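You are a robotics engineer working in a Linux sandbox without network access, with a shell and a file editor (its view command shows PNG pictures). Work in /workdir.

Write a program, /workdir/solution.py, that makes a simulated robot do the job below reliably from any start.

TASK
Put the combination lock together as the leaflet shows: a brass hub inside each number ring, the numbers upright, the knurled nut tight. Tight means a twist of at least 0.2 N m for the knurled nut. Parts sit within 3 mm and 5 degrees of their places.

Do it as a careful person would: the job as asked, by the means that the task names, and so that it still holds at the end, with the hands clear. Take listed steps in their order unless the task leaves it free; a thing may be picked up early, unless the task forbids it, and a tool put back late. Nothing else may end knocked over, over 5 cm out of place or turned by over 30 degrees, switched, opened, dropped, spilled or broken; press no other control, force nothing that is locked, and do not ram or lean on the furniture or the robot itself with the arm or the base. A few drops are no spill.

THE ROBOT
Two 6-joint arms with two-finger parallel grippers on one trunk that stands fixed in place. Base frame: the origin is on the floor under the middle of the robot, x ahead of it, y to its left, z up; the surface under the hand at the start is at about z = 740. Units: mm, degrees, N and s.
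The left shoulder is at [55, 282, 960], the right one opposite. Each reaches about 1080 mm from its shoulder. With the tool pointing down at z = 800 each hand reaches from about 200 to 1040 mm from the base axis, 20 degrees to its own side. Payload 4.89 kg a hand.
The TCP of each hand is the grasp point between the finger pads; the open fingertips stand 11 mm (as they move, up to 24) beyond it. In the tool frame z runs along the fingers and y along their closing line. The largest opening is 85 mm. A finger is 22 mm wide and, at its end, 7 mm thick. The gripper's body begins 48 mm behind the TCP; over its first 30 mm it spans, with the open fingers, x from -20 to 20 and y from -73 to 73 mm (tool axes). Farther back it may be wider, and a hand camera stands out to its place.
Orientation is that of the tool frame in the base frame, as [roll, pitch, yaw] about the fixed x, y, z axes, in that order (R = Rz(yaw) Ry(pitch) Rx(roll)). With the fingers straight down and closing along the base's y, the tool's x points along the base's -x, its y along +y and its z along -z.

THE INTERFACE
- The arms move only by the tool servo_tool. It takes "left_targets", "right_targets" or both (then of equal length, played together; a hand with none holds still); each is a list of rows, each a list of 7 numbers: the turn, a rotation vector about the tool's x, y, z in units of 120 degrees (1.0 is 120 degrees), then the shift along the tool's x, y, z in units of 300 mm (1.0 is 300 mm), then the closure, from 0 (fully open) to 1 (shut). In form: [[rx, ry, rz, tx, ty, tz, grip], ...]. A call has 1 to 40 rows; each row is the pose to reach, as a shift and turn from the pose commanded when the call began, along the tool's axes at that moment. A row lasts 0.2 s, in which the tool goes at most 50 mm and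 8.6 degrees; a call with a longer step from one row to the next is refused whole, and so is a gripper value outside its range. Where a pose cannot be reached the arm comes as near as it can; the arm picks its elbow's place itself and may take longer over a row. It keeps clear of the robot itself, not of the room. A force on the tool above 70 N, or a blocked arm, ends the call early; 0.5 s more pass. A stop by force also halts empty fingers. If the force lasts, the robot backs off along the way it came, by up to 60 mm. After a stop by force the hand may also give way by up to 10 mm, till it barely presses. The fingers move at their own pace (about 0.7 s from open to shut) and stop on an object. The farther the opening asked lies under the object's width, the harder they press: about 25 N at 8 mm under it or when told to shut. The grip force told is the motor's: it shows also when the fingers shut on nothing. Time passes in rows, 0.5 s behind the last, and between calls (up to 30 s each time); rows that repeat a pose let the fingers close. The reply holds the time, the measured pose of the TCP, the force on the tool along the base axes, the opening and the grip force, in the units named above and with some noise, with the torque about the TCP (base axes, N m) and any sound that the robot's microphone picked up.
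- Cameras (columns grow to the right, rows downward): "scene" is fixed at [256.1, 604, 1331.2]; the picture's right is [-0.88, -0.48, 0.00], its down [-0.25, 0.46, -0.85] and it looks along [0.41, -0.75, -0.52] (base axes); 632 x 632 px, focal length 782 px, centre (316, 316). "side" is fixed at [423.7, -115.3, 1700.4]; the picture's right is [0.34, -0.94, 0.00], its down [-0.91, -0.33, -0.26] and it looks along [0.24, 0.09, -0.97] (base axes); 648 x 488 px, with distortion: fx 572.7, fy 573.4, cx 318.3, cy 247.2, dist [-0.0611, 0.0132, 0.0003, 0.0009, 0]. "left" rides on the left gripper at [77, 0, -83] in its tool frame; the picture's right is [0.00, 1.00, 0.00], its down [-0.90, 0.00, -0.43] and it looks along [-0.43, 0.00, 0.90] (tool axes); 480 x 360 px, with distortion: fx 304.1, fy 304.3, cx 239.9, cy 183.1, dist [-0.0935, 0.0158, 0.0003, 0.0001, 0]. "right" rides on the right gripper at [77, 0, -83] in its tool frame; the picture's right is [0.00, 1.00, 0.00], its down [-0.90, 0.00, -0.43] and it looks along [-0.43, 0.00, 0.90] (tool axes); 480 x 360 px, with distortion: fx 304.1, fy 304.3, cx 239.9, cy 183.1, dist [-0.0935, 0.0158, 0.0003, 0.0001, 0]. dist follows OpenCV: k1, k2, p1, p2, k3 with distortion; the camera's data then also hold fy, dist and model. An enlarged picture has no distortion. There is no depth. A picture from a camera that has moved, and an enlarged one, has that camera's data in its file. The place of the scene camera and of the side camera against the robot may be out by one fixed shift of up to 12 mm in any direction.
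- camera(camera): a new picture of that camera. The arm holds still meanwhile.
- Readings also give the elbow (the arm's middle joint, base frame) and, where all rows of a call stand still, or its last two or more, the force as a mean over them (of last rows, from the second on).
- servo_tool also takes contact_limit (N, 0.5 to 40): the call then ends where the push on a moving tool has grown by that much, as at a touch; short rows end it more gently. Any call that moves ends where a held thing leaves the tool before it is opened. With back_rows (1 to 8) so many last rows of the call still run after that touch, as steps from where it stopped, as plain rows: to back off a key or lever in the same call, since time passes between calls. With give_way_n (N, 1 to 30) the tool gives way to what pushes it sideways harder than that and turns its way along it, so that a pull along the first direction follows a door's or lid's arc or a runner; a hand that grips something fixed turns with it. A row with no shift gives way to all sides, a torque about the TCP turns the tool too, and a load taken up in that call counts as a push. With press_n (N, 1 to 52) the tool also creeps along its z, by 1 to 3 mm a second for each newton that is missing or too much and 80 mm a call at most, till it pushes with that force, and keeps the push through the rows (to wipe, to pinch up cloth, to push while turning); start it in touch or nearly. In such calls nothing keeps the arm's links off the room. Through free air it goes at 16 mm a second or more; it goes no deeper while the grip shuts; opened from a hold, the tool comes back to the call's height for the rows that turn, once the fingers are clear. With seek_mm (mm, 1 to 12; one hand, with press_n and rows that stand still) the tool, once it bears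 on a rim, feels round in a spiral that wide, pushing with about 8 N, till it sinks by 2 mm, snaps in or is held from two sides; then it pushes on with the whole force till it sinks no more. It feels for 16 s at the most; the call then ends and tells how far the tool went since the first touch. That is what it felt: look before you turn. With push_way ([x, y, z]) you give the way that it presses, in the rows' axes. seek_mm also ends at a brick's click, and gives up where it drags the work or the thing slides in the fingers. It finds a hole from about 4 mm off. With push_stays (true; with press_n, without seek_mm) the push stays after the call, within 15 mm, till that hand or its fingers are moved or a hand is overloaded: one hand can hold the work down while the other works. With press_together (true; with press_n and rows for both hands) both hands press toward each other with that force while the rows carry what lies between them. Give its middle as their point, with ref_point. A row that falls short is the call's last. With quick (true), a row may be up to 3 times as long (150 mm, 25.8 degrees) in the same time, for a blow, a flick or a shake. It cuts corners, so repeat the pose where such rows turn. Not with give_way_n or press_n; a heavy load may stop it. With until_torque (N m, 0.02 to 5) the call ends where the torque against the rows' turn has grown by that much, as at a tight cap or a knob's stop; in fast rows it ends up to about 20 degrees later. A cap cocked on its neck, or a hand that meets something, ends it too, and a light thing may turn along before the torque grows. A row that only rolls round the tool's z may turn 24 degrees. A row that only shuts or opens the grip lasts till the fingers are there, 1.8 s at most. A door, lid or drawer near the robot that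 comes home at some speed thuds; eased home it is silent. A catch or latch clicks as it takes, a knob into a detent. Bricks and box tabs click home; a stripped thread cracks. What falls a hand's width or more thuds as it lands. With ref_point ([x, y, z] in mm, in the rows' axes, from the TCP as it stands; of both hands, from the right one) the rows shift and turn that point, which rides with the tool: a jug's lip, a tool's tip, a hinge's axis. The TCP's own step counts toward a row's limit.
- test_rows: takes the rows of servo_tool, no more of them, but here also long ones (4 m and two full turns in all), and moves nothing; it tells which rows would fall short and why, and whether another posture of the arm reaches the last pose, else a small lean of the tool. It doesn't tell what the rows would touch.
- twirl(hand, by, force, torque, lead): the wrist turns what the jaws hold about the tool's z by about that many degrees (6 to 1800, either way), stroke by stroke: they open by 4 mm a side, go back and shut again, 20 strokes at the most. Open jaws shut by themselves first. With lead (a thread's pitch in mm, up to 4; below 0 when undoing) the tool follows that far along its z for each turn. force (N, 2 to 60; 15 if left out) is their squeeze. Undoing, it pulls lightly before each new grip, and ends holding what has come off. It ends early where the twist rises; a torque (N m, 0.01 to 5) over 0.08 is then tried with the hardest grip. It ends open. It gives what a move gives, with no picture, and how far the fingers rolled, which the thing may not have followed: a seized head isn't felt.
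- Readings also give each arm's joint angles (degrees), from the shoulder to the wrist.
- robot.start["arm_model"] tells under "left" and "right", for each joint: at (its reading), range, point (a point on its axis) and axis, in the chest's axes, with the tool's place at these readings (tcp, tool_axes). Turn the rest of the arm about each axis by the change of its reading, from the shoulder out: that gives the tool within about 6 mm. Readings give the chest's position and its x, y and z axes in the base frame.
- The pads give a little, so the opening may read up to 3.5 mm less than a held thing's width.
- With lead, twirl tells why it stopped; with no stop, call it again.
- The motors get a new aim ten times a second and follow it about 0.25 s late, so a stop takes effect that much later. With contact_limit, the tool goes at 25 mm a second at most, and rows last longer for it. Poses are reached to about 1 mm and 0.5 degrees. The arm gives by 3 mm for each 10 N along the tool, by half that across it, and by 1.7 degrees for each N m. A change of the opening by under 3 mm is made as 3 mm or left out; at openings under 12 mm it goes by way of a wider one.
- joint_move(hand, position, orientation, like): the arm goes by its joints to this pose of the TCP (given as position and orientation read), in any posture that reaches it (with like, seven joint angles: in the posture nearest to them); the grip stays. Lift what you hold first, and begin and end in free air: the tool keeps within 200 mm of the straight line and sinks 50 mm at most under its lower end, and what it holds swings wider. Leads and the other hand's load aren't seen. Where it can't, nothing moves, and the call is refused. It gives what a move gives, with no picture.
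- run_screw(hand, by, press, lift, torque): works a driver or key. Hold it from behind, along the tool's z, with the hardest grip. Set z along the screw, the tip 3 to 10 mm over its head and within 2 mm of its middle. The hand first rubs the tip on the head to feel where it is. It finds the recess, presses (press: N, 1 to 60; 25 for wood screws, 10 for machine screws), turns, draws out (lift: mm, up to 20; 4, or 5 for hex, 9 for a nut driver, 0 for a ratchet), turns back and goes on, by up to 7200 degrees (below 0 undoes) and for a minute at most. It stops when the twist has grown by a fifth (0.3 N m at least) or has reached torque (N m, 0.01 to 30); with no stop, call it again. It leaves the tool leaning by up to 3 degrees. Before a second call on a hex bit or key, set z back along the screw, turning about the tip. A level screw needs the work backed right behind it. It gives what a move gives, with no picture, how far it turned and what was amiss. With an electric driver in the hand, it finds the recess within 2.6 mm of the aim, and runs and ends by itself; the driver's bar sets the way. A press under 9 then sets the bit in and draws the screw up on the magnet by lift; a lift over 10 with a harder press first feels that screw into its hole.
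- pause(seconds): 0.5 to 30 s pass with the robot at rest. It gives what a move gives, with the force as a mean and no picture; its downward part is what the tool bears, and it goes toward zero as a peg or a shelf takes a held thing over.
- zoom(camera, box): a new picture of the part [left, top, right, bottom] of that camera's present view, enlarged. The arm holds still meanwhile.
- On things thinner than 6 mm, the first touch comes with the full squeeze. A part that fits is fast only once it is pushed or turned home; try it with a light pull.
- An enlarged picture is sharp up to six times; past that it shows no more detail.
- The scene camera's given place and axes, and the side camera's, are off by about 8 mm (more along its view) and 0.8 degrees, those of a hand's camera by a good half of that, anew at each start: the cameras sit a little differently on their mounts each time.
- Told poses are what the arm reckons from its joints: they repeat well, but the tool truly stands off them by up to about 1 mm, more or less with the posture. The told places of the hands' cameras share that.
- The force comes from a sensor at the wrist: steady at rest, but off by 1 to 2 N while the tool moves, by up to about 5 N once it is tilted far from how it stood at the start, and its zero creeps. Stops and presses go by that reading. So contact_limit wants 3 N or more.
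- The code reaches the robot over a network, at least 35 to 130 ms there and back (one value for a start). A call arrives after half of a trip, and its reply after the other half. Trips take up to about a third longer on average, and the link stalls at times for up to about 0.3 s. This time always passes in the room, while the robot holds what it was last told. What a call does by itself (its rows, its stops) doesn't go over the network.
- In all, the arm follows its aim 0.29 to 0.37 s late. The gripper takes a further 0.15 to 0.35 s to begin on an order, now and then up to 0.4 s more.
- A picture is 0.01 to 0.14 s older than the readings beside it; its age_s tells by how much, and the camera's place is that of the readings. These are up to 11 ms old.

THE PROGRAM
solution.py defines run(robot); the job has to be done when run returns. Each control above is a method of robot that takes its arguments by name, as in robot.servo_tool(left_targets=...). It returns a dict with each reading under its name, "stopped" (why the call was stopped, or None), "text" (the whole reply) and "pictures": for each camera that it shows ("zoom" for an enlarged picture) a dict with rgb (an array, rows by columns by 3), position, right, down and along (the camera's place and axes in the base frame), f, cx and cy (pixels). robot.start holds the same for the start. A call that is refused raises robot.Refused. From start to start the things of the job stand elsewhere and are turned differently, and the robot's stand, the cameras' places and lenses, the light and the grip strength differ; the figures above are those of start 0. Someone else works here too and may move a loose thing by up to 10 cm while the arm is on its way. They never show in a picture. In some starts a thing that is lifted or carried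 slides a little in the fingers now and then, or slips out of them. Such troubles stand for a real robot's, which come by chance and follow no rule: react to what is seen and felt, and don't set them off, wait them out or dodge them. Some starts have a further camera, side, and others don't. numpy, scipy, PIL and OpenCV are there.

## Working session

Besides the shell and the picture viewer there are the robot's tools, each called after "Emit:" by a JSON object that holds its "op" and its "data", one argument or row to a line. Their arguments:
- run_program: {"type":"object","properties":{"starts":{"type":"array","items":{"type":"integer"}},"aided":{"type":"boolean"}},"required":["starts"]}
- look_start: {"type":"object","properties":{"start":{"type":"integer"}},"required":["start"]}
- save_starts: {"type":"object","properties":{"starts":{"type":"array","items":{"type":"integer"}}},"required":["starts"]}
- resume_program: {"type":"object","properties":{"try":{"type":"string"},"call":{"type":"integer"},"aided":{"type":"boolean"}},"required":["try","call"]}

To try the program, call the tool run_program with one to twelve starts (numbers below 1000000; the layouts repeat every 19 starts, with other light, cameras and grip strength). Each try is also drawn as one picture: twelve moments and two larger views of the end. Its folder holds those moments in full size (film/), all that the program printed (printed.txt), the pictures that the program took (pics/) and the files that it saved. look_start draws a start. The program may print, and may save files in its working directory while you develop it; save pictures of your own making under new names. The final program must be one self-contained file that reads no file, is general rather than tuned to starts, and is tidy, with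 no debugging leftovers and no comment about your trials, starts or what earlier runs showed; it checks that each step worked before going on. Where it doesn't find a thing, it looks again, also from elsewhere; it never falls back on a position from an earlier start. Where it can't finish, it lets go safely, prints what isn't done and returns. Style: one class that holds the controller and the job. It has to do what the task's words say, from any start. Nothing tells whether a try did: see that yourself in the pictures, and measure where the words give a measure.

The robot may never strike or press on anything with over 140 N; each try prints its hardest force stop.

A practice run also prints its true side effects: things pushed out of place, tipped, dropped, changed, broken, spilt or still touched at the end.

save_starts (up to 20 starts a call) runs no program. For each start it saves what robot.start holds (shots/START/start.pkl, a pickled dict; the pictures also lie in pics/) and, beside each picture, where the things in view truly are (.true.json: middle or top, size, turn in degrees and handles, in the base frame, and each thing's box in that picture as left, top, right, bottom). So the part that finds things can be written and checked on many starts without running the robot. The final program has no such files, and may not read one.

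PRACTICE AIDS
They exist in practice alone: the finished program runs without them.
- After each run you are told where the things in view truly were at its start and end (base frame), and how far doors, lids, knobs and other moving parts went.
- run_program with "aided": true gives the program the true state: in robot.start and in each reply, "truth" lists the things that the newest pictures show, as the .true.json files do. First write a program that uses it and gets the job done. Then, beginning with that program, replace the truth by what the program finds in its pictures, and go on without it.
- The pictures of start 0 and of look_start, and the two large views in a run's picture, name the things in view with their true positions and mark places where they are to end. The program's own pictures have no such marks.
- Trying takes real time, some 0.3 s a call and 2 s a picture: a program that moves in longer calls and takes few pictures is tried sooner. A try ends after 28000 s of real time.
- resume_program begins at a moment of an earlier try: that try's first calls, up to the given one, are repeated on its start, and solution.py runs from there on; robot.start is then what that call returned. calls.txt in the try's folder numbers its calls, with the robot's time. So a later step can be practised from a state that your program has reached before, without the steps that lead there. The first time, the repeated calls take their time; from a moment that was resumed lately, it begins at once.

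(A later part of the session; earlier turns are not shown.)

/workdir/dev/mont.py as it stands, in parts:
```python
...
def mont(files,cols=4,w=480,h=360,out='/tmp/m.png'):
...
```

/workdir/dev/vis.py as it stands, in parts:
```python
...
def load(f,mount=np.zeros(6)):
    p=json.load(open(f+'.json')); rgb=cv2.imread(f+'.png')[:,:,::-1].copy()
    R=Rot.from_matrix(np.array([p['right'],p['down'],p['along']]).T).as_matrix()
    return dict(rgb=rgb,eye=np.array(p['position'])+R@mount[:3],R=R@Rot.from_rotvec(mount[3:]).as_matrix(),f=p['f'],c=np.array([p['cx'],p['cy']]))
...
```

```bash
cd /workdir && grep -vE 'ID (identify|examine|thorough)|locate calibrate' runs/010_start3/log.txt | grep -n -A70 'STEP 10' | head -120 | cut -c1-420
```

```text
176:[282|439s|523] ==== STEP 10 nut
177-[282|439s|523] plan nut [433.96  87.   749.91] left cost 0.0 yaw -0 lean -0 in hand [ 0.    0.   18.47] 0.1s
178-[285|444s|526] locate relook nut z92 [433.91  85.14 747.81] d [-0.05 -1.86 -2.1 ] tilt [-0.15  0.05] score 0.68 8 0.3s 
179-[285|444s|527] plan nut [433.91  85.14 747.81] left cost 0.0 yaw -0 lean -0 in hand [ 0.    0.   18.47] 0.1s
180-[287|447s|529]    servo_tool left [433.4, 85.4, 766.1] [180.0, 0.1, 179.8] F [0.7, 0.1, 0.4] M [-0.01, 0.12, -0.01] gap 37.2 [] None
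181-[292|455s|534] locate measure_held nut z93 [631.63 129.78 892.57] d [ 0.42 -0.21 -0.44] tilt [-0.07 -0.13] score 0.53 5 0.3s 
182-[292|455s|534] HELD nut True [-0.48 -0.   18.29] -> [-0.9   0.   18.73] lean -0.0 -> 0.0 roll -0.1 below -2.3 gap 27.1
183-[293|455s|535] locate measure_tip barrel z94 [600.76 129.99 867.74] d [0.1  0.24 0.01] tilt [-0.06  0.03] score 0.58 1 0.0s 
184-[293|455s|535] FAULT beside nut
185-[295|459s|538] EXC RuntimeError('injected') 
186:[295|459s|538] ==== STEP 10 nut
187-[295|459s|538] RELEASE nut over seat [30.87  0.01 28.95] F [0.8, 0.2, 0.5]
188-[302|470s|577] SURVEY [('nut', 641, 230, 758, 0)] missing []
189-[302|470s|577] plan nut [641.17 229.76 757.94] left cost 0.0 yaw -0 lean -0 in hand [ 0.    0.   18.47] 0.1s
190-[305|478s|583] locate relook nut z98 [641.5  229.79 756.68] d [ 0.33  0.03 -1.27] tilt [0.13 0.04] score 0.65 8 0.3s 
191-[305|478s|584] plan nut [641.5  229.79 756.68] left cost 0.0 yaw -0 lean -0 in hand [ 0.    0.   18.47] 0.1s
192-[307|482s|586]    servo_tool left [641.6, 229.8, 775.3] [-179.8, -0.1, -179.8] F [0.7, 0.0, 0.2] M [-0.01, 0.11, 0.01] gap 36.5 [] None
193-[312|489s|597] locate measure_held nut z99 [630.86 129.59 891.93] d [ 0.05 -0.04 -0.05] tilt [-0.07  0.03] score 0.50 5 0.3s 
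194-[312|489s|597] HELD nut True [ 0.06  0.   18.62] -> [ 0.01  0.   18.67] lean 0.0 -> -0.2 roll -0.2 below -2.2 gap 25.9
195-[313|489s|598] locate measure_tip barrel z100 [600.97 129.88 867.32] d [ 0.21 -0.11 -0.41] tilt [-0.09  0.03] score 0.61 1 0.0s 
196-[315|492s|603]    servo_tool left [601.2, 129.5, 888.1] [179.9, 0.0, -180.0] F [0.7, -0.9, -0.1] M [0.16, 0.1, 0.0] gap 25.9 [] None
197-[316|492s|605] locate measure_held nut z101 [600.84 129.71 869.36] d [-0.35  0.18 -0.06] tilt [ 0.23 -0.3 ] score 0.53 5 0.3s 
198-[316|492s|605] HELD nut True [ 0.01  0.   18.67] -> [ 0.36  0.   18.74] lean -0.2 -> 0.2 roll -0.2 below -2.2 gap 25.9
199-[317|560s|769]    twirl left [599.5, 131.0, 887.8] [-180.0, 0.7, 10.6] F [0.1, -0.4, 0.0] M [0.06, 0.01, -0.01] gap 39.1 ['fingers rolled: 1070.0', 'strokes: 7'] None
200-[318|626s|935]    twirl left [600.4, 130.7, 890.7] [-179.6, -0.1, 10.6] F [0.7, -0.2, 0.1] M [0.03, 0.1, -0.01] gap 39.1 ['fingers rolled: 900.0', 'strokes: 6'] None
201-[319|641s|964]    twirl left [600.2, 129.5, 894.3] [179.5, -0.2, -169.3] F [0.7, -0.6, 0.9] M [0.14, 0.1, 0.0] gap 0.0 ['fingers rolled: 0.0', 'strokes: 0', 'stopped: the grip shut on nothing'] the grip shut on nothing
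202-[319|641s|964] RELEASE nut over seat [-1.07 -0.3  11.84] F [0.7, -0.6, 0.9]
203-[323|646s|971] locate find_on_spindle nut z102 [600.46 129.5  863.92] d [-0.36 -0.38  0.2 ] tilt [0.21 0.12] score 0.62 1 0.1s 
204-[323|646s|971] result False
205:[323|646s|971] ==== STEP 10 nut
206-[325|647s|973] locate find_on_spindle nut z103 [600.38 129.45 863.94] d [-0.45 -0.43  0.21] tilt [0.19 0.13] score 0.62 1 0.1s 
207-[328|651s|975]    servo_tool left [600.1, 129.7, 882.7] [-179.9, -0.1, -179.9] F [0.5, -0.2, 0.3] M [0.06, 0.08, 0.02] gap 36.7 [] None
208-[330|721s|1163]    twirl left [600.5, 130.5, 884.7] [179.7, 0.8, 9.6] F [0.5, -0.3, -0.5] M [0.05, 0.08, 0.0] gap 41.3 ['fingers rolled: 1070.0', 'strokes: 7'] None
209-[331|786s|1302]    twirl left [599.9, 130.7, 886.7] [179.7, 1.0, 9.7] F [0.6, -0.3, 0.2] M [0.05, 0.08, 0.0] gap 41.3 ['fingers rolled: 900.0', 'strokes: 6'] None
210-[332|852s|1476]    twirl left [600.1, 130.2, 891.0] [179.7, 0.9, 9.9] F [0.8, 0.2, -0.3] M [-0.02, 0.11, 0.0] gap 40.1 ['fingers rolled: 900.0', 'strokes: 6'] None
211-[333|886s|1567]    twirl left [599.5, 131.6, 895.5] [-178.8, -0.5, -170.1] F [1.0, -0.3, 0.5] M [0.06, 0.15, 0.01] gap 0.0 ['fingers rolled: 180.0', 'strokes: 2', 'stopped: the grip shut on nothing'] the grip shut on nothing
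212-[333|886s|1567] RELEASE nut over seat [-1.42  1.3  12.82] F [1.0, -0.3, 0.5]
213-[337|890s|1571] locate find_on_spindle nut z104 [600.9  128.66 864.13] d [ 0.08 -1.22  0.4 ] tilt [0.13 0.1 ] score 0.61 1 0.1s 
214-[337|890s|1571] result False
215:[337|890s|1571] ==== STEP 10 nut
216-[339|891s|1573] locate find_on_spindle nut z105 [600.94 128.68 864.03] d [ 0.12 -1.2   0.31] tilt [0.1  0.12] score 0.63 1 0.1s 
217-[342|896s|1577]    servo_tool left [601.2, 130.2, 883.2] [180.0, -0.1, 179.8] F [0.8, -0.5, 0.2] M [0.09, 0.13, 0.02] gap 40.1 [] None
218-[344|964s|1797]    twirl left [600.3, 129.3, 886.1] [179.5, 0.3, 10.7] F [0.9, -0.2, -0.2] M [0.03, 0.12, 0.0] gap 40.8 ['fingers rolled: 1070.0', 'strokes: 7'] None
219-[345|1030s|1922]    twirl left [599.6, 128.9, 887.0] [179.9, 0.4, 10.6] F [0.5, 0.1, 0.2] M [0.01, 0.07, -0.01] gap 40.1 ['fingers rolled: 900.0', 'strokes: 6'] None
220-[346|1094s|2057]    twirl left [600.7, 128.8, 890.9] [-179.4, 0.4, 10.9] F [0.6, -0.3, 0.5] M [0.04, 0.09, 0.01] gap 39.1 ['fingers rolled: 900.0', 'strokes: 6'] None
221-[347|1110s|2081]    twirl left [600.5, 128.7, 894.2] [179.5, -0.3, -169.0] F [0.6, 0.6, 1.8] M [-0.03, 0.08, 0.0] gap 0.0 ['fingers rolled: 0.0', 'strokes: 0', 'stopped: the grip shut on nothing'] the grip shut on nothing
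222-[347|1110s|2081] RELEASE nut over seat [-0.45 -1.04 11.51] F [0.6, 0.6, 1.8]
223-[351|1114s|2086] locate find_on_spindle nut z106 [601.23 127.37 863.88] d [ 0.41 -2.51  0.16] tilt [0.14 0.14] score 0.62 1 0.0s 
224-[354|1118s|2090] locate find_on_spindle nut z108 [602.22 128.15 863.67] d [ 1.4  -1.73 -0.05] tilt [-0.11  0.13] score 0.57 1 0.1s 
225-[354|1118s|2090] result False
226:[354|1118s|2090] ==== STEP 10 nut
227-[356|1120s|2091] locate find_on_spindle nut z109 [600.95 127.73 863.95] d [ 0.13 -2.15  0.22] tilt [0.23 0.2 ] score 0.63 1 0.1s 
228-[359|1126s|2093]    servo_tool left [600.7, 129.5, 883.1] [-180.0, 0.0, 180.0] F [0.8, -0.5, 0.3] M [0.08, 0.11, -0.01] gap 40.8 [] None
229-[361|1195s|2246]    twirl left [600.7, 128.8, 884.6] [179.4, 0.5, 11.0] F [0.5, -0.6, 0.1] M [0.08, 0.06, 0.0] gap 41.3 ['fingers rolled: 1070.0', 'strokes: 7'] None
230-[362|1261s|2394]    twirl left [600.3, 129.0, 886.8] [179.5, 0.9, 11.4] F [0.1, -0.3, 0.8] M [0.05, 0.01, 0.01] gap 41.3 ['fingers rolled: 900.0', 'strokes: 6'] None
231-[363|1327s|2547]    twirl left [600.2, 129.2, 891.0] [179.9, 1.4, 11.0] F [0.8, -0.9, 0.3] M [0.14, 0.1, -0.01] gap 39.1 ['fingers rolled: 900.0', 'strokes: 6'] None
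232-[364|1342s|2570]    twirl left [600.0, 130.5, 894.4] [-179.5, -1.2, -169.0] F [0.7, -0.4, 0.5] M [0.05, 0.11, 0.01] gap 0.0 ['fingers rolled: 0.0', 'strokes: 0', 'stopped: the grip shut on nothing'] the grip shut on nothing
233-[364|1342s|2570] RELEASE nut over seat [-1.18  0.38 11.72] F [0.7, -0.4, 0.5]
234-[368|1347s|2573] locate find_on_spindle nut z110 [600.77 128.87 863.91] d [-0.05 -1.01  0.19] tilt [0.04 0.09] score 0.61 1 0.1s 
235-[368|1347s|2573] result False
236:[368|1347s|2573] ==== STEP 10 nut
237-[370|1348s|2574] locate find_on_spindle nut z111 [600.9  128.89 863.93] d [ 0.08 -1.    0.21] tilt [0.03 0.1 ] score 0.61 1 0.1s 
238-[373|1352s|2577]    servo_tool left [600.9, 129.8, 882.9] [-179.9, 0.1, 179.8] F [0.9, -0.3, 0.3] M [0.06, 0.12, 0.0] gap 40.1 [] None
239-[375|1422s|2766]    twirl left [599.2, 128.2, 886.0] [-179.9, -0.2, 10.4] F [0.7, -0.3, -0.1] M [0.06, 0.1, -0.01] gap 41.3 ['fingers rolled: 1070.0', 'strokes: 7'] None
240-[376|1487s|2922]    twirl left [599.1, 128.8, 889.1] [179.3, -0.8, 10.9] F [0.7, -0.2, 0.9] M [0.03, 0.09, 0.0] gap 39.1 ['fingers rolled: 900.0', 'strokes: 6'] None
241-[377|1547s|3087]    twirl left [599.6, 127.7, 891.8] [179.4, -0.5, 11.1] F [0.8, 0.0, 0.5] M [0.0, 0.12, 0.0] gap 39.6 ['fingers rolled: 720.0', 'strokes: 5'] None
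242-[378|1548s|3091]    twirl left [599.4, 128.1, 894.4] [179.4, -0.4, 11.1] F [0.7, -0.1, 0.8] M [0.02, 0.12, 0.0] gap 0.0 ['fingers rolled: 0.0', 'strokes: 0', 'stopped: the grip shut on nothing'] the grip shut on nothing
243-[378|1548s|3091] RELEASE nut over seat [-1.25 -1.95 11.71] F [0.7, -0.1, 0.8]
244-[383|1557s|3096] locate find_on_spindle nut z112 [600.85 128.53 863.96] d [ 0.03 -1.35  0.24] tilt [0.14 0.1 ] score 0.62 1 0.0s 
245-[383|1557s|3096] result False
246:[383|1557s|3096] ==== STEP 10 nut
247-[385|1559s|3097] locate find_on_spindle nut z113 [600.78 128.56 864.  ] d [-0.04 -1.32  0.28] tilt [0.07 0.16] score 0.62 1 0.1s 
248-[388|1564s|3100]    servo_tool left [601.5, 130.1, 883.0] [-179.7, -0.2, -179.9] F [0.6, -0.2, 0.7] M [0.02, 0.08, 0.0] gap 40.1 [] None
249-[390|1632s|3295]    twirl left [598.7, 129.5, 885.8] [179.3, 0.0, 10.2] F [1.0, -0.7, 0.6] M [0.12, 0.16, -0.01] gap 41.3 ['fingers rolled: 1070.0', 'strokes: 7'] None
250-[391|1698s|3469]    twirl left [598.0, 128.6, 888.8] [178.9, 0.4, 11.1] F [0.8, -0.6, 0.1] M [0.11, 0.13, -0.01] gap 40.1 ['fingers rolled: 900.0', 'strokes: 6'] None
251-[392|1740s|3581]    twirl left [599.2, 129.2, 894.4] [-178.5, -0.5, -169.2] F [0.6, -0.5, 0.6] M [0.08, 0.11, 0.01] gap 0.0 ['fingers rolled: 360.0', 'strokes: 3', 'stopped: the grip shut on nothing'] the grip shut on nothing
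252-[392|1740s|3581] RELEASE nut over seat [-1.69 -1.2  11.72] F [0.6, -0.5, 0.6]
253-[396|1744s|3590] locate find_on_spindle nut z114 [601.02 127.82 864.1 ] d [ 0.2  -2.06  0.38] tilt [0.06 0.07] score 0.64 1 0.0s 
254-[396|1744s|3590] result False
255:[396|1744s|3590] ==== STEP 10 nut
256-[398|1746s|3591] locate find_on_spindle nut z115 [601.02 127.8  864.13] d [ 0.2  -2.08  0.41] tilt [0.07 0.06] score 0.63 1 0.0s 
257-[401|1750s|3594]    servo_tool left [600.9, 129.6, 883.1] [-180.0, -0.1, -180.0] F [1.1, 0.0, 0.3] M [0.0, 0.18, 0.01] gap 40.8 [] None
258-[403|1821s|3829]    twirl left [599.9, 128.4, 886.3] [180.0, 0.1, 10.1] F [1.1, -0.1, 0.4] M [0.01, 0.15, 0.01] gap 41.3 ['fingers rolled: 1070.0', 'strokes: 7'] None
259-[404|1886s|3999]    twirl left [599.8, 128.5, 888.2] [179.4, 0.5, 9.9] F [1.3, -0.3, 0.6] M [0.05, 0.19, 0.01] gap 40.8 ['fingers rolled: 900.0', 'strokes: 6'] None
260-[405|1951s|4166]    twirl left [599.4, 128.3, 889.8] [-179.8, 0.9, 10.0] F [1.0, -0.5, 0.3] M [0.08, 0.14, -0.01] gap 40.1 ['fingers rolled: 900.0', 'strokes: 6'] None
261-[406|1992s|4264]    twirl left [599.7, 127.9, 894.4] [-179.5, -1.4, -169.6] F [0.5, -0.7, 1.7] M [0.1, 0.11, 0.0] gap 0.0 ['fingers rolled: 360.0', 'strokes: 3', 'stopped: the grip shut on nothing'] the grip shut on nothing
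262-[406|1992s|4264] RELEASE nut over seat [-1.55 -2.23 11.72] F [0.5, -0.7, 1.7]
263-[410|1996s|4271] locate find_on_spindle nut z116 [600.6  127.97 864.08] d [-0.22 -1.91  0.36] tilt [0.19 0.1 ] score 0.63 1 0.1s 
264-[410|1996s|4271] result False
265:[410|1996s|4271] ==== STEP 10 nut
266-[412|1997s|4273] locate find_on_spindle nut z117 [600.65 128.   864.11] d [-0.17 -1.88  0.38] tilt [0.17 0.08] score 0.62 1 0.1s 
267-[415|2002s|4275]    servo_tool left [600.8, 129.9, 882.9] [-179.9, 0.0, -179.9] F [0.9, -0.4, 0.6] M [0.06, 0.14, 0.01] gap 40.8 [] None
268-[417|2071s|4528]    twirl left [599.8, 127.7, 884.9] [179.7, 0.9, 10.6] F [0.7, -0.4, 0.7] M [0.06, 0.12, 0.0] gap 41.3 ['fingers rolled: 1070.0', 'strokes: 7'] None
269-[418|2136s|4683]    twirl left [599.9, 128.0, 887.6] [-179.4, 1.4, 10.6] F [1.4, -0.3, 0.7] M [0.05, 0.22, 0.01] gap 41.3 ['fingers rolled: 900.0', 'strokes: 6'] None
270-[419|2202s|4875]    twirl left [600.8, 128.4, 891.8] [-179.9, 1.0, 10.6] F [1.0, -0.5, 0.4] M [0.07, 0.14, 0.01] gap 39.6 ['fingers rolled: 900.0', 'strokes: 6'] None
271-[420|2204s|4882]    twirl left [601.1, 128.4, 894.3] [-179.9, 1.0, 10.6] F [1.1, 0.2, 1.6] M [0.02, 0.18, 0.0] gap 0.0 ['fingers rolled: 0.0', 'strokes: 0', 'stopped: the grip shut on nothing'] the grip shut on nothing
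272-[420|2204s|4882] RELEASE nut over seat [-0.05 -1.51 11.61] F [1.1, 0.2, 1.6]
273-[425|2213s|4891] locate find_on_spindle nut z118 [600.36 128.39 864.02] d [-0.46 -1.49  0.29] tilt [0.18 0.11] score 0.61 1 0.1s 
274-[425|2213s|4891] result False
275:[425|2213s|4891] ==== STEP 10 nut
276-[427|2214s|4892] locate find_on_spindle nut z119 [600.5  128.42 863.92] d [-0.32 -1.47  0.2 ] tilt [0.11 0.09] score 0.63 1 0.1s 
277-[430|2220s|4895]    servo_tool left [601.3, 129.8, 883.2] [179.7, -0.2, -179.9] F [1.1, -0.4, 1.1] M [0.06, 0.18, 0.02] gap 40.1 [] None
278-[432|2289s|5073]    twirl left [599.4, 127.4, 886.6] [179.7, 0.2, 9.9] F [1.3, -0.7, 0.4] M [0.12, 0.21, 0.02] gap 40.8 ['fingers rolled: 1070.0', 'strokes: 7'] None
279-[433|2353s|5264]    twirl left [599.4, 126.2, 886.8] [-179.8, 0.9, 10.7] F [0.9, -0.1, 0.9] M [0.05, 0.14, 0.01] gap 40.1 ['fingers rolled: 900.0', 'strokes: 6'] None
280-[434|2418s|5453]    twirl left [599.5, 127.3, 890.6] [-179.6, 0.2, 10.5] F [1.0, -0.3, 1.4] M [0.06, 0.16, 0.01] gap 39.1 ['fingers rolled: 900.0', 'strokes: 6'] None
281-[435|2464s|5543]    twirl left [600.3, 127.3, 894.9] [-179.9, -0.9, -169.5] F [1.1, -0.2, 1.5] M [0.04, 0.17, 0.01] gap 0.0 ['fingers rolled: 360.0', 'strokes: 3', 'stopped: the grip shut on nothing'] the grip shut on nothing
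282-[435|2464s|5543] RELEASE nut over seat [-0.81 -2.67 12.21] F [1.1, -0.2, 1.5]
283-[439|2468s|5547] locate find_on_spindle nut z120 [600.71 127.73 863.98] d [-0.12 -2.15  0.26] tilt [-0.    0.07] score 0.62 1 0.1s 
284-[439|2468s|5547] result False
285:[439|2468s|5547] ==== STEP 10 nut
286-[441|2470s|5548] locate find_on_spindle nut z121 [600.73 127.76 864.03] d [-0.09 -2.12  0.31] tilt [0.04 0.12] score 0.62 1 0.1s 
287-[444|2474s|5550]    servo_tool left [600.5, 129.9, 883.3] [-179.8, 0.1, 179.7] F [1.5, -0.3, 1.4] M [0.06, 0.24, 0.02] gap 40.8 [] None
288-[446|2544s|5733]    twirl left [599.5, 128.0, 885.3] [179.7, -0.1, 10.4] F [1.9, 0.2, 0.9] M [-0.02, 0.29, 0.01] gap 41.5 ['fingers rolled: 1070.0', 'strokes: 7'] None
289-[447|2610s|5907]    twirl left [599.7, 126.8, 888.0] [179.4, 0.5, 10.7] F [1.0, -0.6, 0.9] M [0.1, 0.16, 0.01] gap 41.3 ['fingers rolled: 900.0', 'strokes: 6'] None
290-[448|2674s|6083]    twirl left [600.0, 127.1, 891.2] [179.1, 1.0, 10.7] F [1.4, -0.5, 0.4] M [0.09, 0.22, -0.01] gap 41.3 ['fingers rolled: 900.0', 'strokes: 6'] None
291-[449|2691s|6110]    twirl left [600.0, 127.1, 894.3] [-179.3, -0.7, -169.2] F [1.1, -0.1, 1.1] M [0.06, 0.2, 0.0] gap 0.0 ['fingers rolled: 0.0', 'strokes: 0', 'stopped: the grip shut on nothing'] the grip shut on nothing
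292-[449|2691s|6110] RELEASE nut over seat [-1.   -3.05 11.61] F [1.1, -0.1, 1.1]
293-[453|2695s|6115] locate find_on_spindle nut z122 [601.08 127.25 863.98] d [ 0.26 -2.63  0.26] tilt [-0.03  0.13] score 0.64 1 0.1s 
294-[456|2699s|6119] locate find_on_spindle nut z124 [601.9  127.86 863.64] d [ 1.07 -2.02 -0.09] tilt [-0.13  0.16] score 0.57 1 0.1s 
295-[456|2699s|6119] result False
```

```bash
cd /workdir && ls runs/010_start3 | grep nut | head -20; cat dev/mont.py; grep -h -E 'HELD nut|measure_held nut' runs/0{09,10}_start*/log.txt | grep measure_held | awk '{print}' | grep -E ' 8[67][0-9]\.' | cut -c1-150
```

```text
o029_identify_nut_1_0.59.jpg
o092_relook_nut_8_0.68.jpg
o093_measure_held_nut_5_0.53.jpg
o096_identify_nut_184_0.50.jpg
o096_identify_nut_1_0.50.jpg
o097_examine_nut_184_0.53.jpg
o097_examine_nut_1_0.53.jpg
o098_relook_nut_8_0.65.jpg
o099_measure_held_nut_5_0.50.jpg
o101_measure_held_nut_5_0.53.jpg
o102_find_on_spindle_nut_1_0.62.jpg
o103_find_on_spindle_nut_1_0.62.jpg
o104_find_on_spindle_nut_1_0.61.jpg
o105_find_on_spindle_nut_1_0.63.jpg
o106_find_on_spindle_nut_1_0.62.jpg
o107_thorough_nut_21_0.52.jpg
o107_thorough_nut_21_0.63.jpg
o108_find_on_spindle_nut_1_0.57.jpg
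o109_find_on_spindle_nut_1_0.63.jpg
o110_find_on_spindle_nut_1_0.61.jpg
import sys,glob
from PIL import Image, ImageDraw
def mont(files,cols=4,w=480,h=360,out='/tmp/m.png'):
    rows=(len(files)+cols-1)//cols
    W=Image.new('RGB',(w*cols,h*rows))
    for i,f in enumerate(files):
        im=Image.open(f).convert('RGB') if isinstance(f,str) else Image.fromarray(f)
        k=min(w/im.width,h/im.height)
        if abs(k-1)>.01: im=im.resize((int(im.width*k),int(im.height*k)),Image.LANCZOS)
        if isinstance(f,str): ImageDraw.Draw(im).text((2,2),f.split('/')[-1][:-4],fill=(255,255,0))
        W.paste(im,((i%cols)*w,(i//cols)*h))
    W.save(out)
if __name__=='__main__':
    mont(sys.argv[3:],int(sys.argv[1]),int(sys.argv[2]),int(sys.argv[2])*3//4)
[271|399s|440] locate measure_held nut z94 [601.54  80.68 873.12] d [-0.17  0.13  0.52] tilt [0.29 0.16] score 0.55 5 0.3s 
[265|407s|450] locate measure_held nut z92 [651.19 129.35 873.17] d [-0.2   0.    0.11] tilt [0.19 0.05] score 0.55 5 0.3s 
[312|478s|506] locate measure_held nut z102 [599.3   30.12 873.09] d [-0.22  0.21  0.24] tilt [ 0.23 -0.06] score 0.58 5 0.3s 
[286|446s|484] locate measure_held nut z96 [748.62  30.32 873.9 ] d [-0.46 -0.18  0.52] tilt [0.17 0.04] score 0.59 5 0.4s 
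[326|527s|604] locate measure_held nut z92 [648.53 -20.45 872.98] d [-0.34 -0.12  0.11] tilt [0.33 0.08] score 0.56 5 0.3s 
[627|1336s|1838] locate measure_held nut z265 [601.76  79.93 872.62] d [ 0.16  0.1  -0.15] tilt [0.09 0.02] score 0.55 5 0.3s 
[712|1361s|1702] locate measure_held nut z281 [600.15  30.44 872.74] d [-0.29 -0.16  0.32] tilt [0.17 0.12] score 0.61 5 0.3s 
[253|378s|452] locate measure_held nut z80 [649.84 130.72 874.03] d [-0.3   0.4  -1.47] tilt [ 0.21 -0.17] score 0.51 5 0.3s 
[316|492s|605] locate measure_held nut z101 [600.84 129.71 869.36] d [-0.35  0.18 -0.06] tilt [ 0.23 -0.3 ] score 0.53 5 0.3s 
[287|475s|555] locate measure_held nut z90 [699.35 130.73 873.89] d [-0.54 -0.    0.5 ] tilt [ 0.51 -0.13] score 0.56 5 0.3s 
[312|917s|1278] locate measure_held nut z95 [698.84 130.43 873.83] d [-0.01 -0.15  0.45] tilt [ 0.44 -0.04] score 0.53 5 0.3s 
[468|961s|1390] locate measure_held nut z191 [651.18 -19.58 872.99] d [ 0.5   0.22 -0.39] tilt [ 0.16 -0.06] score 0.60 5 0.3s 
[322|503s|557] locate measure_held nut z94 [701.07  29.18 872.91] d [ 0.1  -0.35  0.2 ] tilt [ 0.26 -0.1 ] score 0.54 5 0.3s 
[270|404s|477] locate measure_held nut z84 [649.21  30.92 872.05] d [-0.15  0.31  0.08] tilt [0.15 0.03] score 0.57 5 0.3s 
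[355|599s|726] locate measure_held nut z99 [599.51  79.5  873.34] d [-0.25 -0.07 -0.29] tilt [0.06 0.13] score 0.57 5 0.3s 
```

```bash
cd /workdir && python3 - <<'E'
import glob,re,sys
sys.path.insert(0,'dev')
from mont import mont
z=sorted(glob.glob('runs/010_start3/pics/*_zoom.png'),key=lambda f:int(re.findall(r'(\d+)_zoom',f)[0]))
z5=sorted(glob.glob('runs/010_start5/pics/*_zoom.png'),key=lambda f:int(re.findall(r'(\d+)_zoom',f)[0]))
mont([z[i-1] for i in (92,98,93,99,101,102)]+[z5[i-1] for i in (191,192)],2,720,540)
E
```

```text
(no output)
```

View /tmp/m.png

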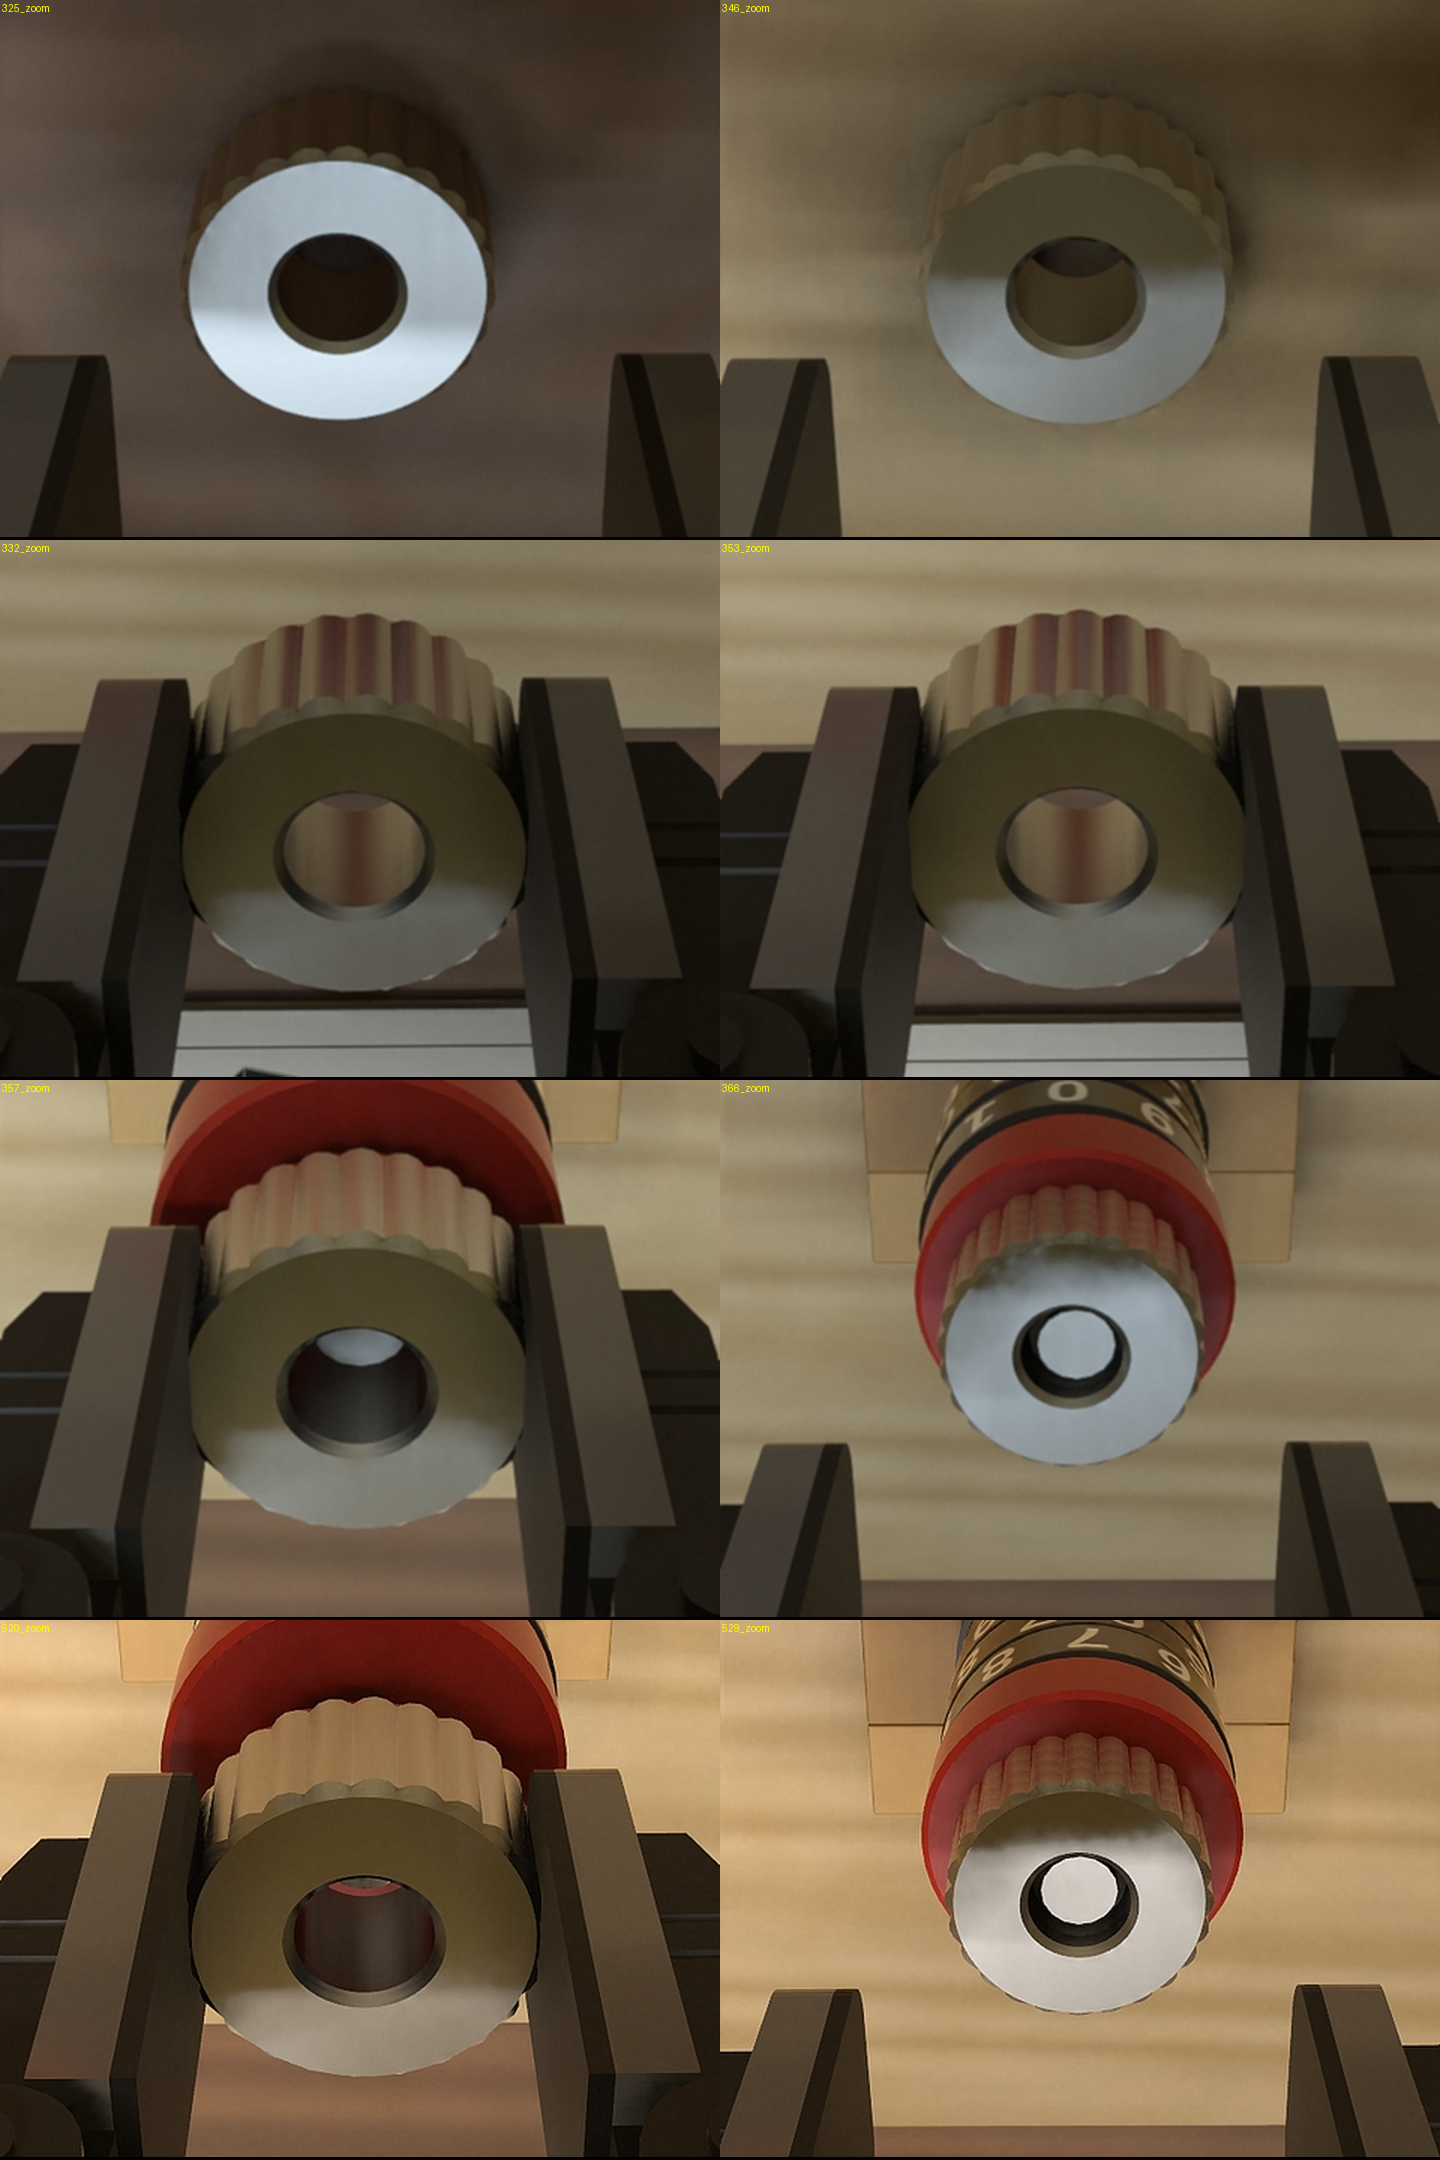

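```bash
cd /workdir && cp solution.py /tmp/solution_010.py && cat > solution.py <<'E'
import numpy as np
def run(robot):
    def show(r,tag):
        t=[x for x in r.get('truth',[]) if 'nut' in str(x.get('name',''))] if isinstance(r.get('truth'),list) else r.get('truth')
        print(tag,r['left_position'],r['left_contact_force'],r['left_finger_gap'],r.get('stopped'),str(t)[:700])
    g=1-17.8/85
    show(robot.camera(camera='left'),'start')
    show(robot.servo_tool(left_targets=[[0,0,0,0,0,-k*5/300,g] for k in (1,2,3,4,5,5)]),'up')
    show(robot.servo_tool(left_targets=[[0,0,0,0,0,k*1/300,g] for k in range(1,33)],contact_limit=7),'down')
    show(robot.camera(camera='left'),'end')
E
sed -n 312,318p runs/010_start3/calls.txt; python3 - <<'E'
import json
j=json.load(open('/workdir/shots/3/pics/000_scene.true.json')) if __import__('os').path.exists('/workdir/shots/3/pics/000_scene.true.json') else None
import glob; f=glob.glob('/workdir/shots/3/**/*.true.json',recursive=True); print(f)
j=json.load(open(f[0])); print([x for x in (j if isinstance(j,list) else j.get('things',j)) if 'nut' in str(x)])
E
```

```text
312 488.9 s zoom
313 489.3 s zoom
314 490.9 s servo_tool
315 492.4 s servo_tool
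316 492.5 s zoom
317 560.1 s twirl
318 626.3 s twirl
['/workdir/shots/3/pics/000_side.true.json', '/workdir/shots/3/pics/000_scene.true.json', '/workdir/shots/3/pics/000_right.true.json', '/workdir/shots/3/pics/000_left.true.json']
[{'name': 'knurled nut', 'centre': [434.0, 85.0, 747.0], 'size': [28.0, 28.0, 14.0], 'yaw': 78.0, 'tilt': 0, 'foot_top_z': [740.0, 754.0], 'box': [276, 346, 294, 364]}]
```

Emit:
{"op": "resume_program", "data": {
  "try": "010_start3",
  "call": 316,
  "aided": true
}}

```text
start 3: the program crashed; ended at 493 s after 1 calls; force stops 0; side effects: lk nut is still touched; picture: runs/011_start3/film.png
truly, at the start (base frame, mm): brass hub middle [622.0, -56.0, 754.0], turned 106.0 degrees; number ring middle [725.0, -15.0, 753.0], turned 132.0 degrees; brass hub middle [605.0, -96.0, 754.0], turned -61.0 degrees; number ring middle [606.0, 307.0, 754.0], turned -178.0 degrees; brass hub middle [746.0, -75.0, 745.0], turned 81.0 degrees; number ring middle [723.0, 229.0, 754.0], turned 82.0 degrees; brass hub middle [706.0, 112.0, 754.0], turned 142.0 degrees; number ring middle [639.0, 243.0, 754.0], turned 13.0 degrees; thrust washer middle [520.0, 205.0, 759.0], turned -90.0 degrees; end collar middle [525.0, 103.0, 755.0], turned 100.0 degrees; knurled nut middle [434.0, 85.0, 747.0], turned 78.0 degrees; yellow t-shirt middle [673.0, -321.0, 772.0], its own corners (two of the hem, then the upper outer ends) [[594.0, -325.0, 741.0], [666.0, -317.0, 741.0], [722.0, -419.0, 741.0], [618.0, -244.0, 741.0]], the middle of its top edge [757.0, -343.0, 745.0], 20% lying open; lock barrel middle [615.0, 130.0, 808.0], turned -90.0 degrees; lock board middle [600.0, 130.0, 757.0], turned -90.0 degrees; lock leaflet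 middle [884.0, 130.0, 873.0], turned -90.0 degrees
truly, at the end (base frame, mm): brass hub middle [600.0, 130.0, 837.0], turned 117.0 degrees; number ring middle [599.0, 130.0, 826.0], turned 134.0 degrees; brass hub middle [600.0, 130.0, 826.0], turned -81.0 degrees; number ring middle [599.0, 130.0, 815.0], turned -81.0 degrees; brass hub middle [600.0, 130.0, 804.0], turned 79.0 degrees; number ring middle [599.0, 130.0, 837.0], turned 79.0 degrees; brass hub middle [600.0, 130.0, 815.0], turned 132.0 degrees; number ring middle [600.0, 130.0, 804.0], turned 17.0 degrees; thrust washer middle [600.0, 130.0, 844.0], turned -90.0 degrees; end collar middle [600.0, 130.0, 851.0], turned 97.0 degrees; knurled nut middle [601.0, 130.0, 869.0], turned 156.0 degrees; lock barrel middle [615.0, 130.0, 808.0], turned -90.0 degrees; lock board middle [600.0, 130.0, 757.0], turned -90.0 degrees; lock leaflet middle [884.0, 130.0, 873.0], turned -90.0 degrees; new gear middle [540.0, -600.0, 767.0], turned -90.0 degrees; yellow t-shirt middle [673.0, -321.0, 772.0], its own corners (two of the hem, then the upper outer ends) [[594.0, -325.0, 741.0], [666.0, -317.0, 741.0], [722.0, -419.0, 741.0], [618.0, -244.0, 741.0]], the middle of its top edge [757.0, -343.0, 745.0], 20% lying open
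Traceback (most recent call last):
  File "solution.py", line 7, in run
    show(robot.camera(camera='left'),'start')
    ~~~~^^^^^^^^^^^^^^^^^^^^^^^^^^^^^^^^^^^^^
  File "solution.py", line 5, in show
    print(tag,r['left_position'],r['left_contact_force'],r['left_finger_gap'],r.get('stopped'),str(t)[:700])
              ~^^^^^^^^^^^^^^^^^
KeyError: 'left_position'
```

```bash
cd /workdir && sed -i "s/r\['left_position'\],r\['left_contact_force'\],r\['left_finger_gap'\]/r.get('left_position'),r.get('left_contact_force'),r.get('left_finger_gap')/" solution.py && cat solution.py
```

```text
import numpy as np
def run(robot):
    def show(r,tag):
        t=[x for x in r.get('truth',[]) if 'nut' in str(x.get('name',''))] if isinstance(r.get('truth'),list) else r.get('truth')
        print(tag,r.get('left_position'),r.get('left_contact_force'),r.get('left_finger_gap'),r.get('stopped'),str(t)[:700])
    g=1-17.8/85
    show(robot.camera(camera='left'),'start')
    show(robot.servo_tool(left_targets=[[0,0,0,0,0,-k*5/300,g] for k in (1,2,3,4,5,5)]),'up')
    show(robot.servo_tool(left_targets=[[0,0,0,0,0,k*1/300,g] for k in range(1,33)],contact_limit=7),'down')
    show(robot.camera(camera='left'),'end')
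```

Emit:
{"op": "resume_program", "data": {
  "try": "010_start3",
  "call": 316,
  "aided": true
}}

```text
start 3: the program ran to its end; ended at 502 s after 4 calls; force stops 0; side effects: lk nut is still touched; picture: runs/012_start3/film.png
truly, at the start (base frame, mm): brass hub middle [622.0, -56.0, 754.0], turned 106.0 degrees; number ring middle [725.0, -15.0, 753.0], turned 132.0 degrees; brass hub middle [605.0, -96.0, 754.0], turned -61.0 degrees; number ring middle [606.0, 307.0, 754.0], turned -178.0 degrees; brass hub middle [746.0, -75.0, 745.0], turned 81.0 degrees; number ring middle [723.0, 229.0, 754.0], turned 82.0 degrees; brass hub middle [706.0, 112.0, 754.0], turned 142.0 degrees; number ring middle [639.0, 243.0, 754.0], turned 13.0 degrees; thrust washer middle [520.0, 205.0, 759.0], turned -90.0 degrees; end collar middle [525.0, 103.0, 755.0], turned 100.0 degrees; knurled nut middle [434.0, 85.0, 747.0], turned 78.0 degrees; yellow t-shirt middle [673.0, -321.0, 772.0], its own corners (two of the hem, then the upper outer ends) [[594.0, -325.0, 741.0], [666.0, -317.0, 741.0], [722.0, -419.0, 741.0], [618.0, -244.0, 741.0]], the middle of its top edge [757.0, -343.0, 745.0], 20% lying open; lock barrel middle [615.0, 130.0, 808.0], turned -90.0 degrees; lock board middle [600.0, 130.0, 757.0], turned -90.0 degrees; lock leaflet middle [884.0, 130.0, 873.0], turned -90.0 degrees
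truly, at the end (base frame, mm): number ring middle [599.0, 130.0, 826.0], turned 134.0 degrees; number ring middle [599.0, 130.0, 815.0], turned -81.0 degrees; number ring middle [599.0, 130.0, 837.0], turned 79.0 degrees; number ring middle [600.0, 130.0, 804.0], turned 17.0 degrees; thrust washer middle [600.0, 130.0, 844.0], turned -90.0 degrees; end collar middle [601.0, 130.0, 851.0], turned 97.0 degrees; knurled nut middle [601.0, 130.0, 864.0], turned 156.0 degrees; lock barrel middle [615.0, 130.0, 808.0], turned -90.0 degrees; lock board middle [600.0, 130.0, 757.0], turned -90.0 degrees; lock leaflet middle [884.0, 130.0, 873.0], turned -90.0 degrees; new gear middle [540.0, -600.0, 767.0], turned -90.0 degrees; yellow t-shirt middle [673.0, -321.0, 772.0], its own corners (two of the hem, then the upper outer ends) [[594.0, -325.0, 741.0], [666.0, -317.0, 741.0], [722.0, -419.0, 741.0], [618.0, -244.0, 741.0]], the middle of its top edge [757.0, -343.0, 745.0], 20% lying open; scrap tray middle [680.0, -560.0, 752.0], turned -90.0 degrees; cover plate middle [505.0, -787.0, 747.0], turned -90.0 degrees
start None None None None [{'name': 'knurled nut', 'centre': [601.0, 130.0, 869.0], 'size': [28.0, 28.0, 14.0], 'yaw': 156.0, 'tilt': 180, 'foot_top_z': [862.0, 876.0]}]
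up [600.8, 129.9, 913.3] [0.9, -0.6, -0.8] 25.9 None [{'name': 'knurled nut', 'centre': [600.0, 130.0, 894.0], 'size': [28.0, 28.0, 14.0], 'yaw': 156.0, 'tilt': 180, 'foot_top_z': [887.0, 901.0]}]
down [601.2, 129.6, 883.0] [-0.3, -0.6, 4.8] 25.9 None [{'name': 'knurled nut', 'centre': [601.0, 130.0, 864.0], 'size': [28.0, 28.0, 14.0], 'yaw': 156.0, 'tilt': 180, 'foot_top_z': [857.0, 871.0]}]
end None None None None [{'name': 'knurled nut', 'centre': [601.0, 130.0, 864.0], 'size': [28.0, 28.0, 14.0], 'yaw': 156.0, 'tilt': 180, 'foot_top_z': [857.0, 871.0]}]
```

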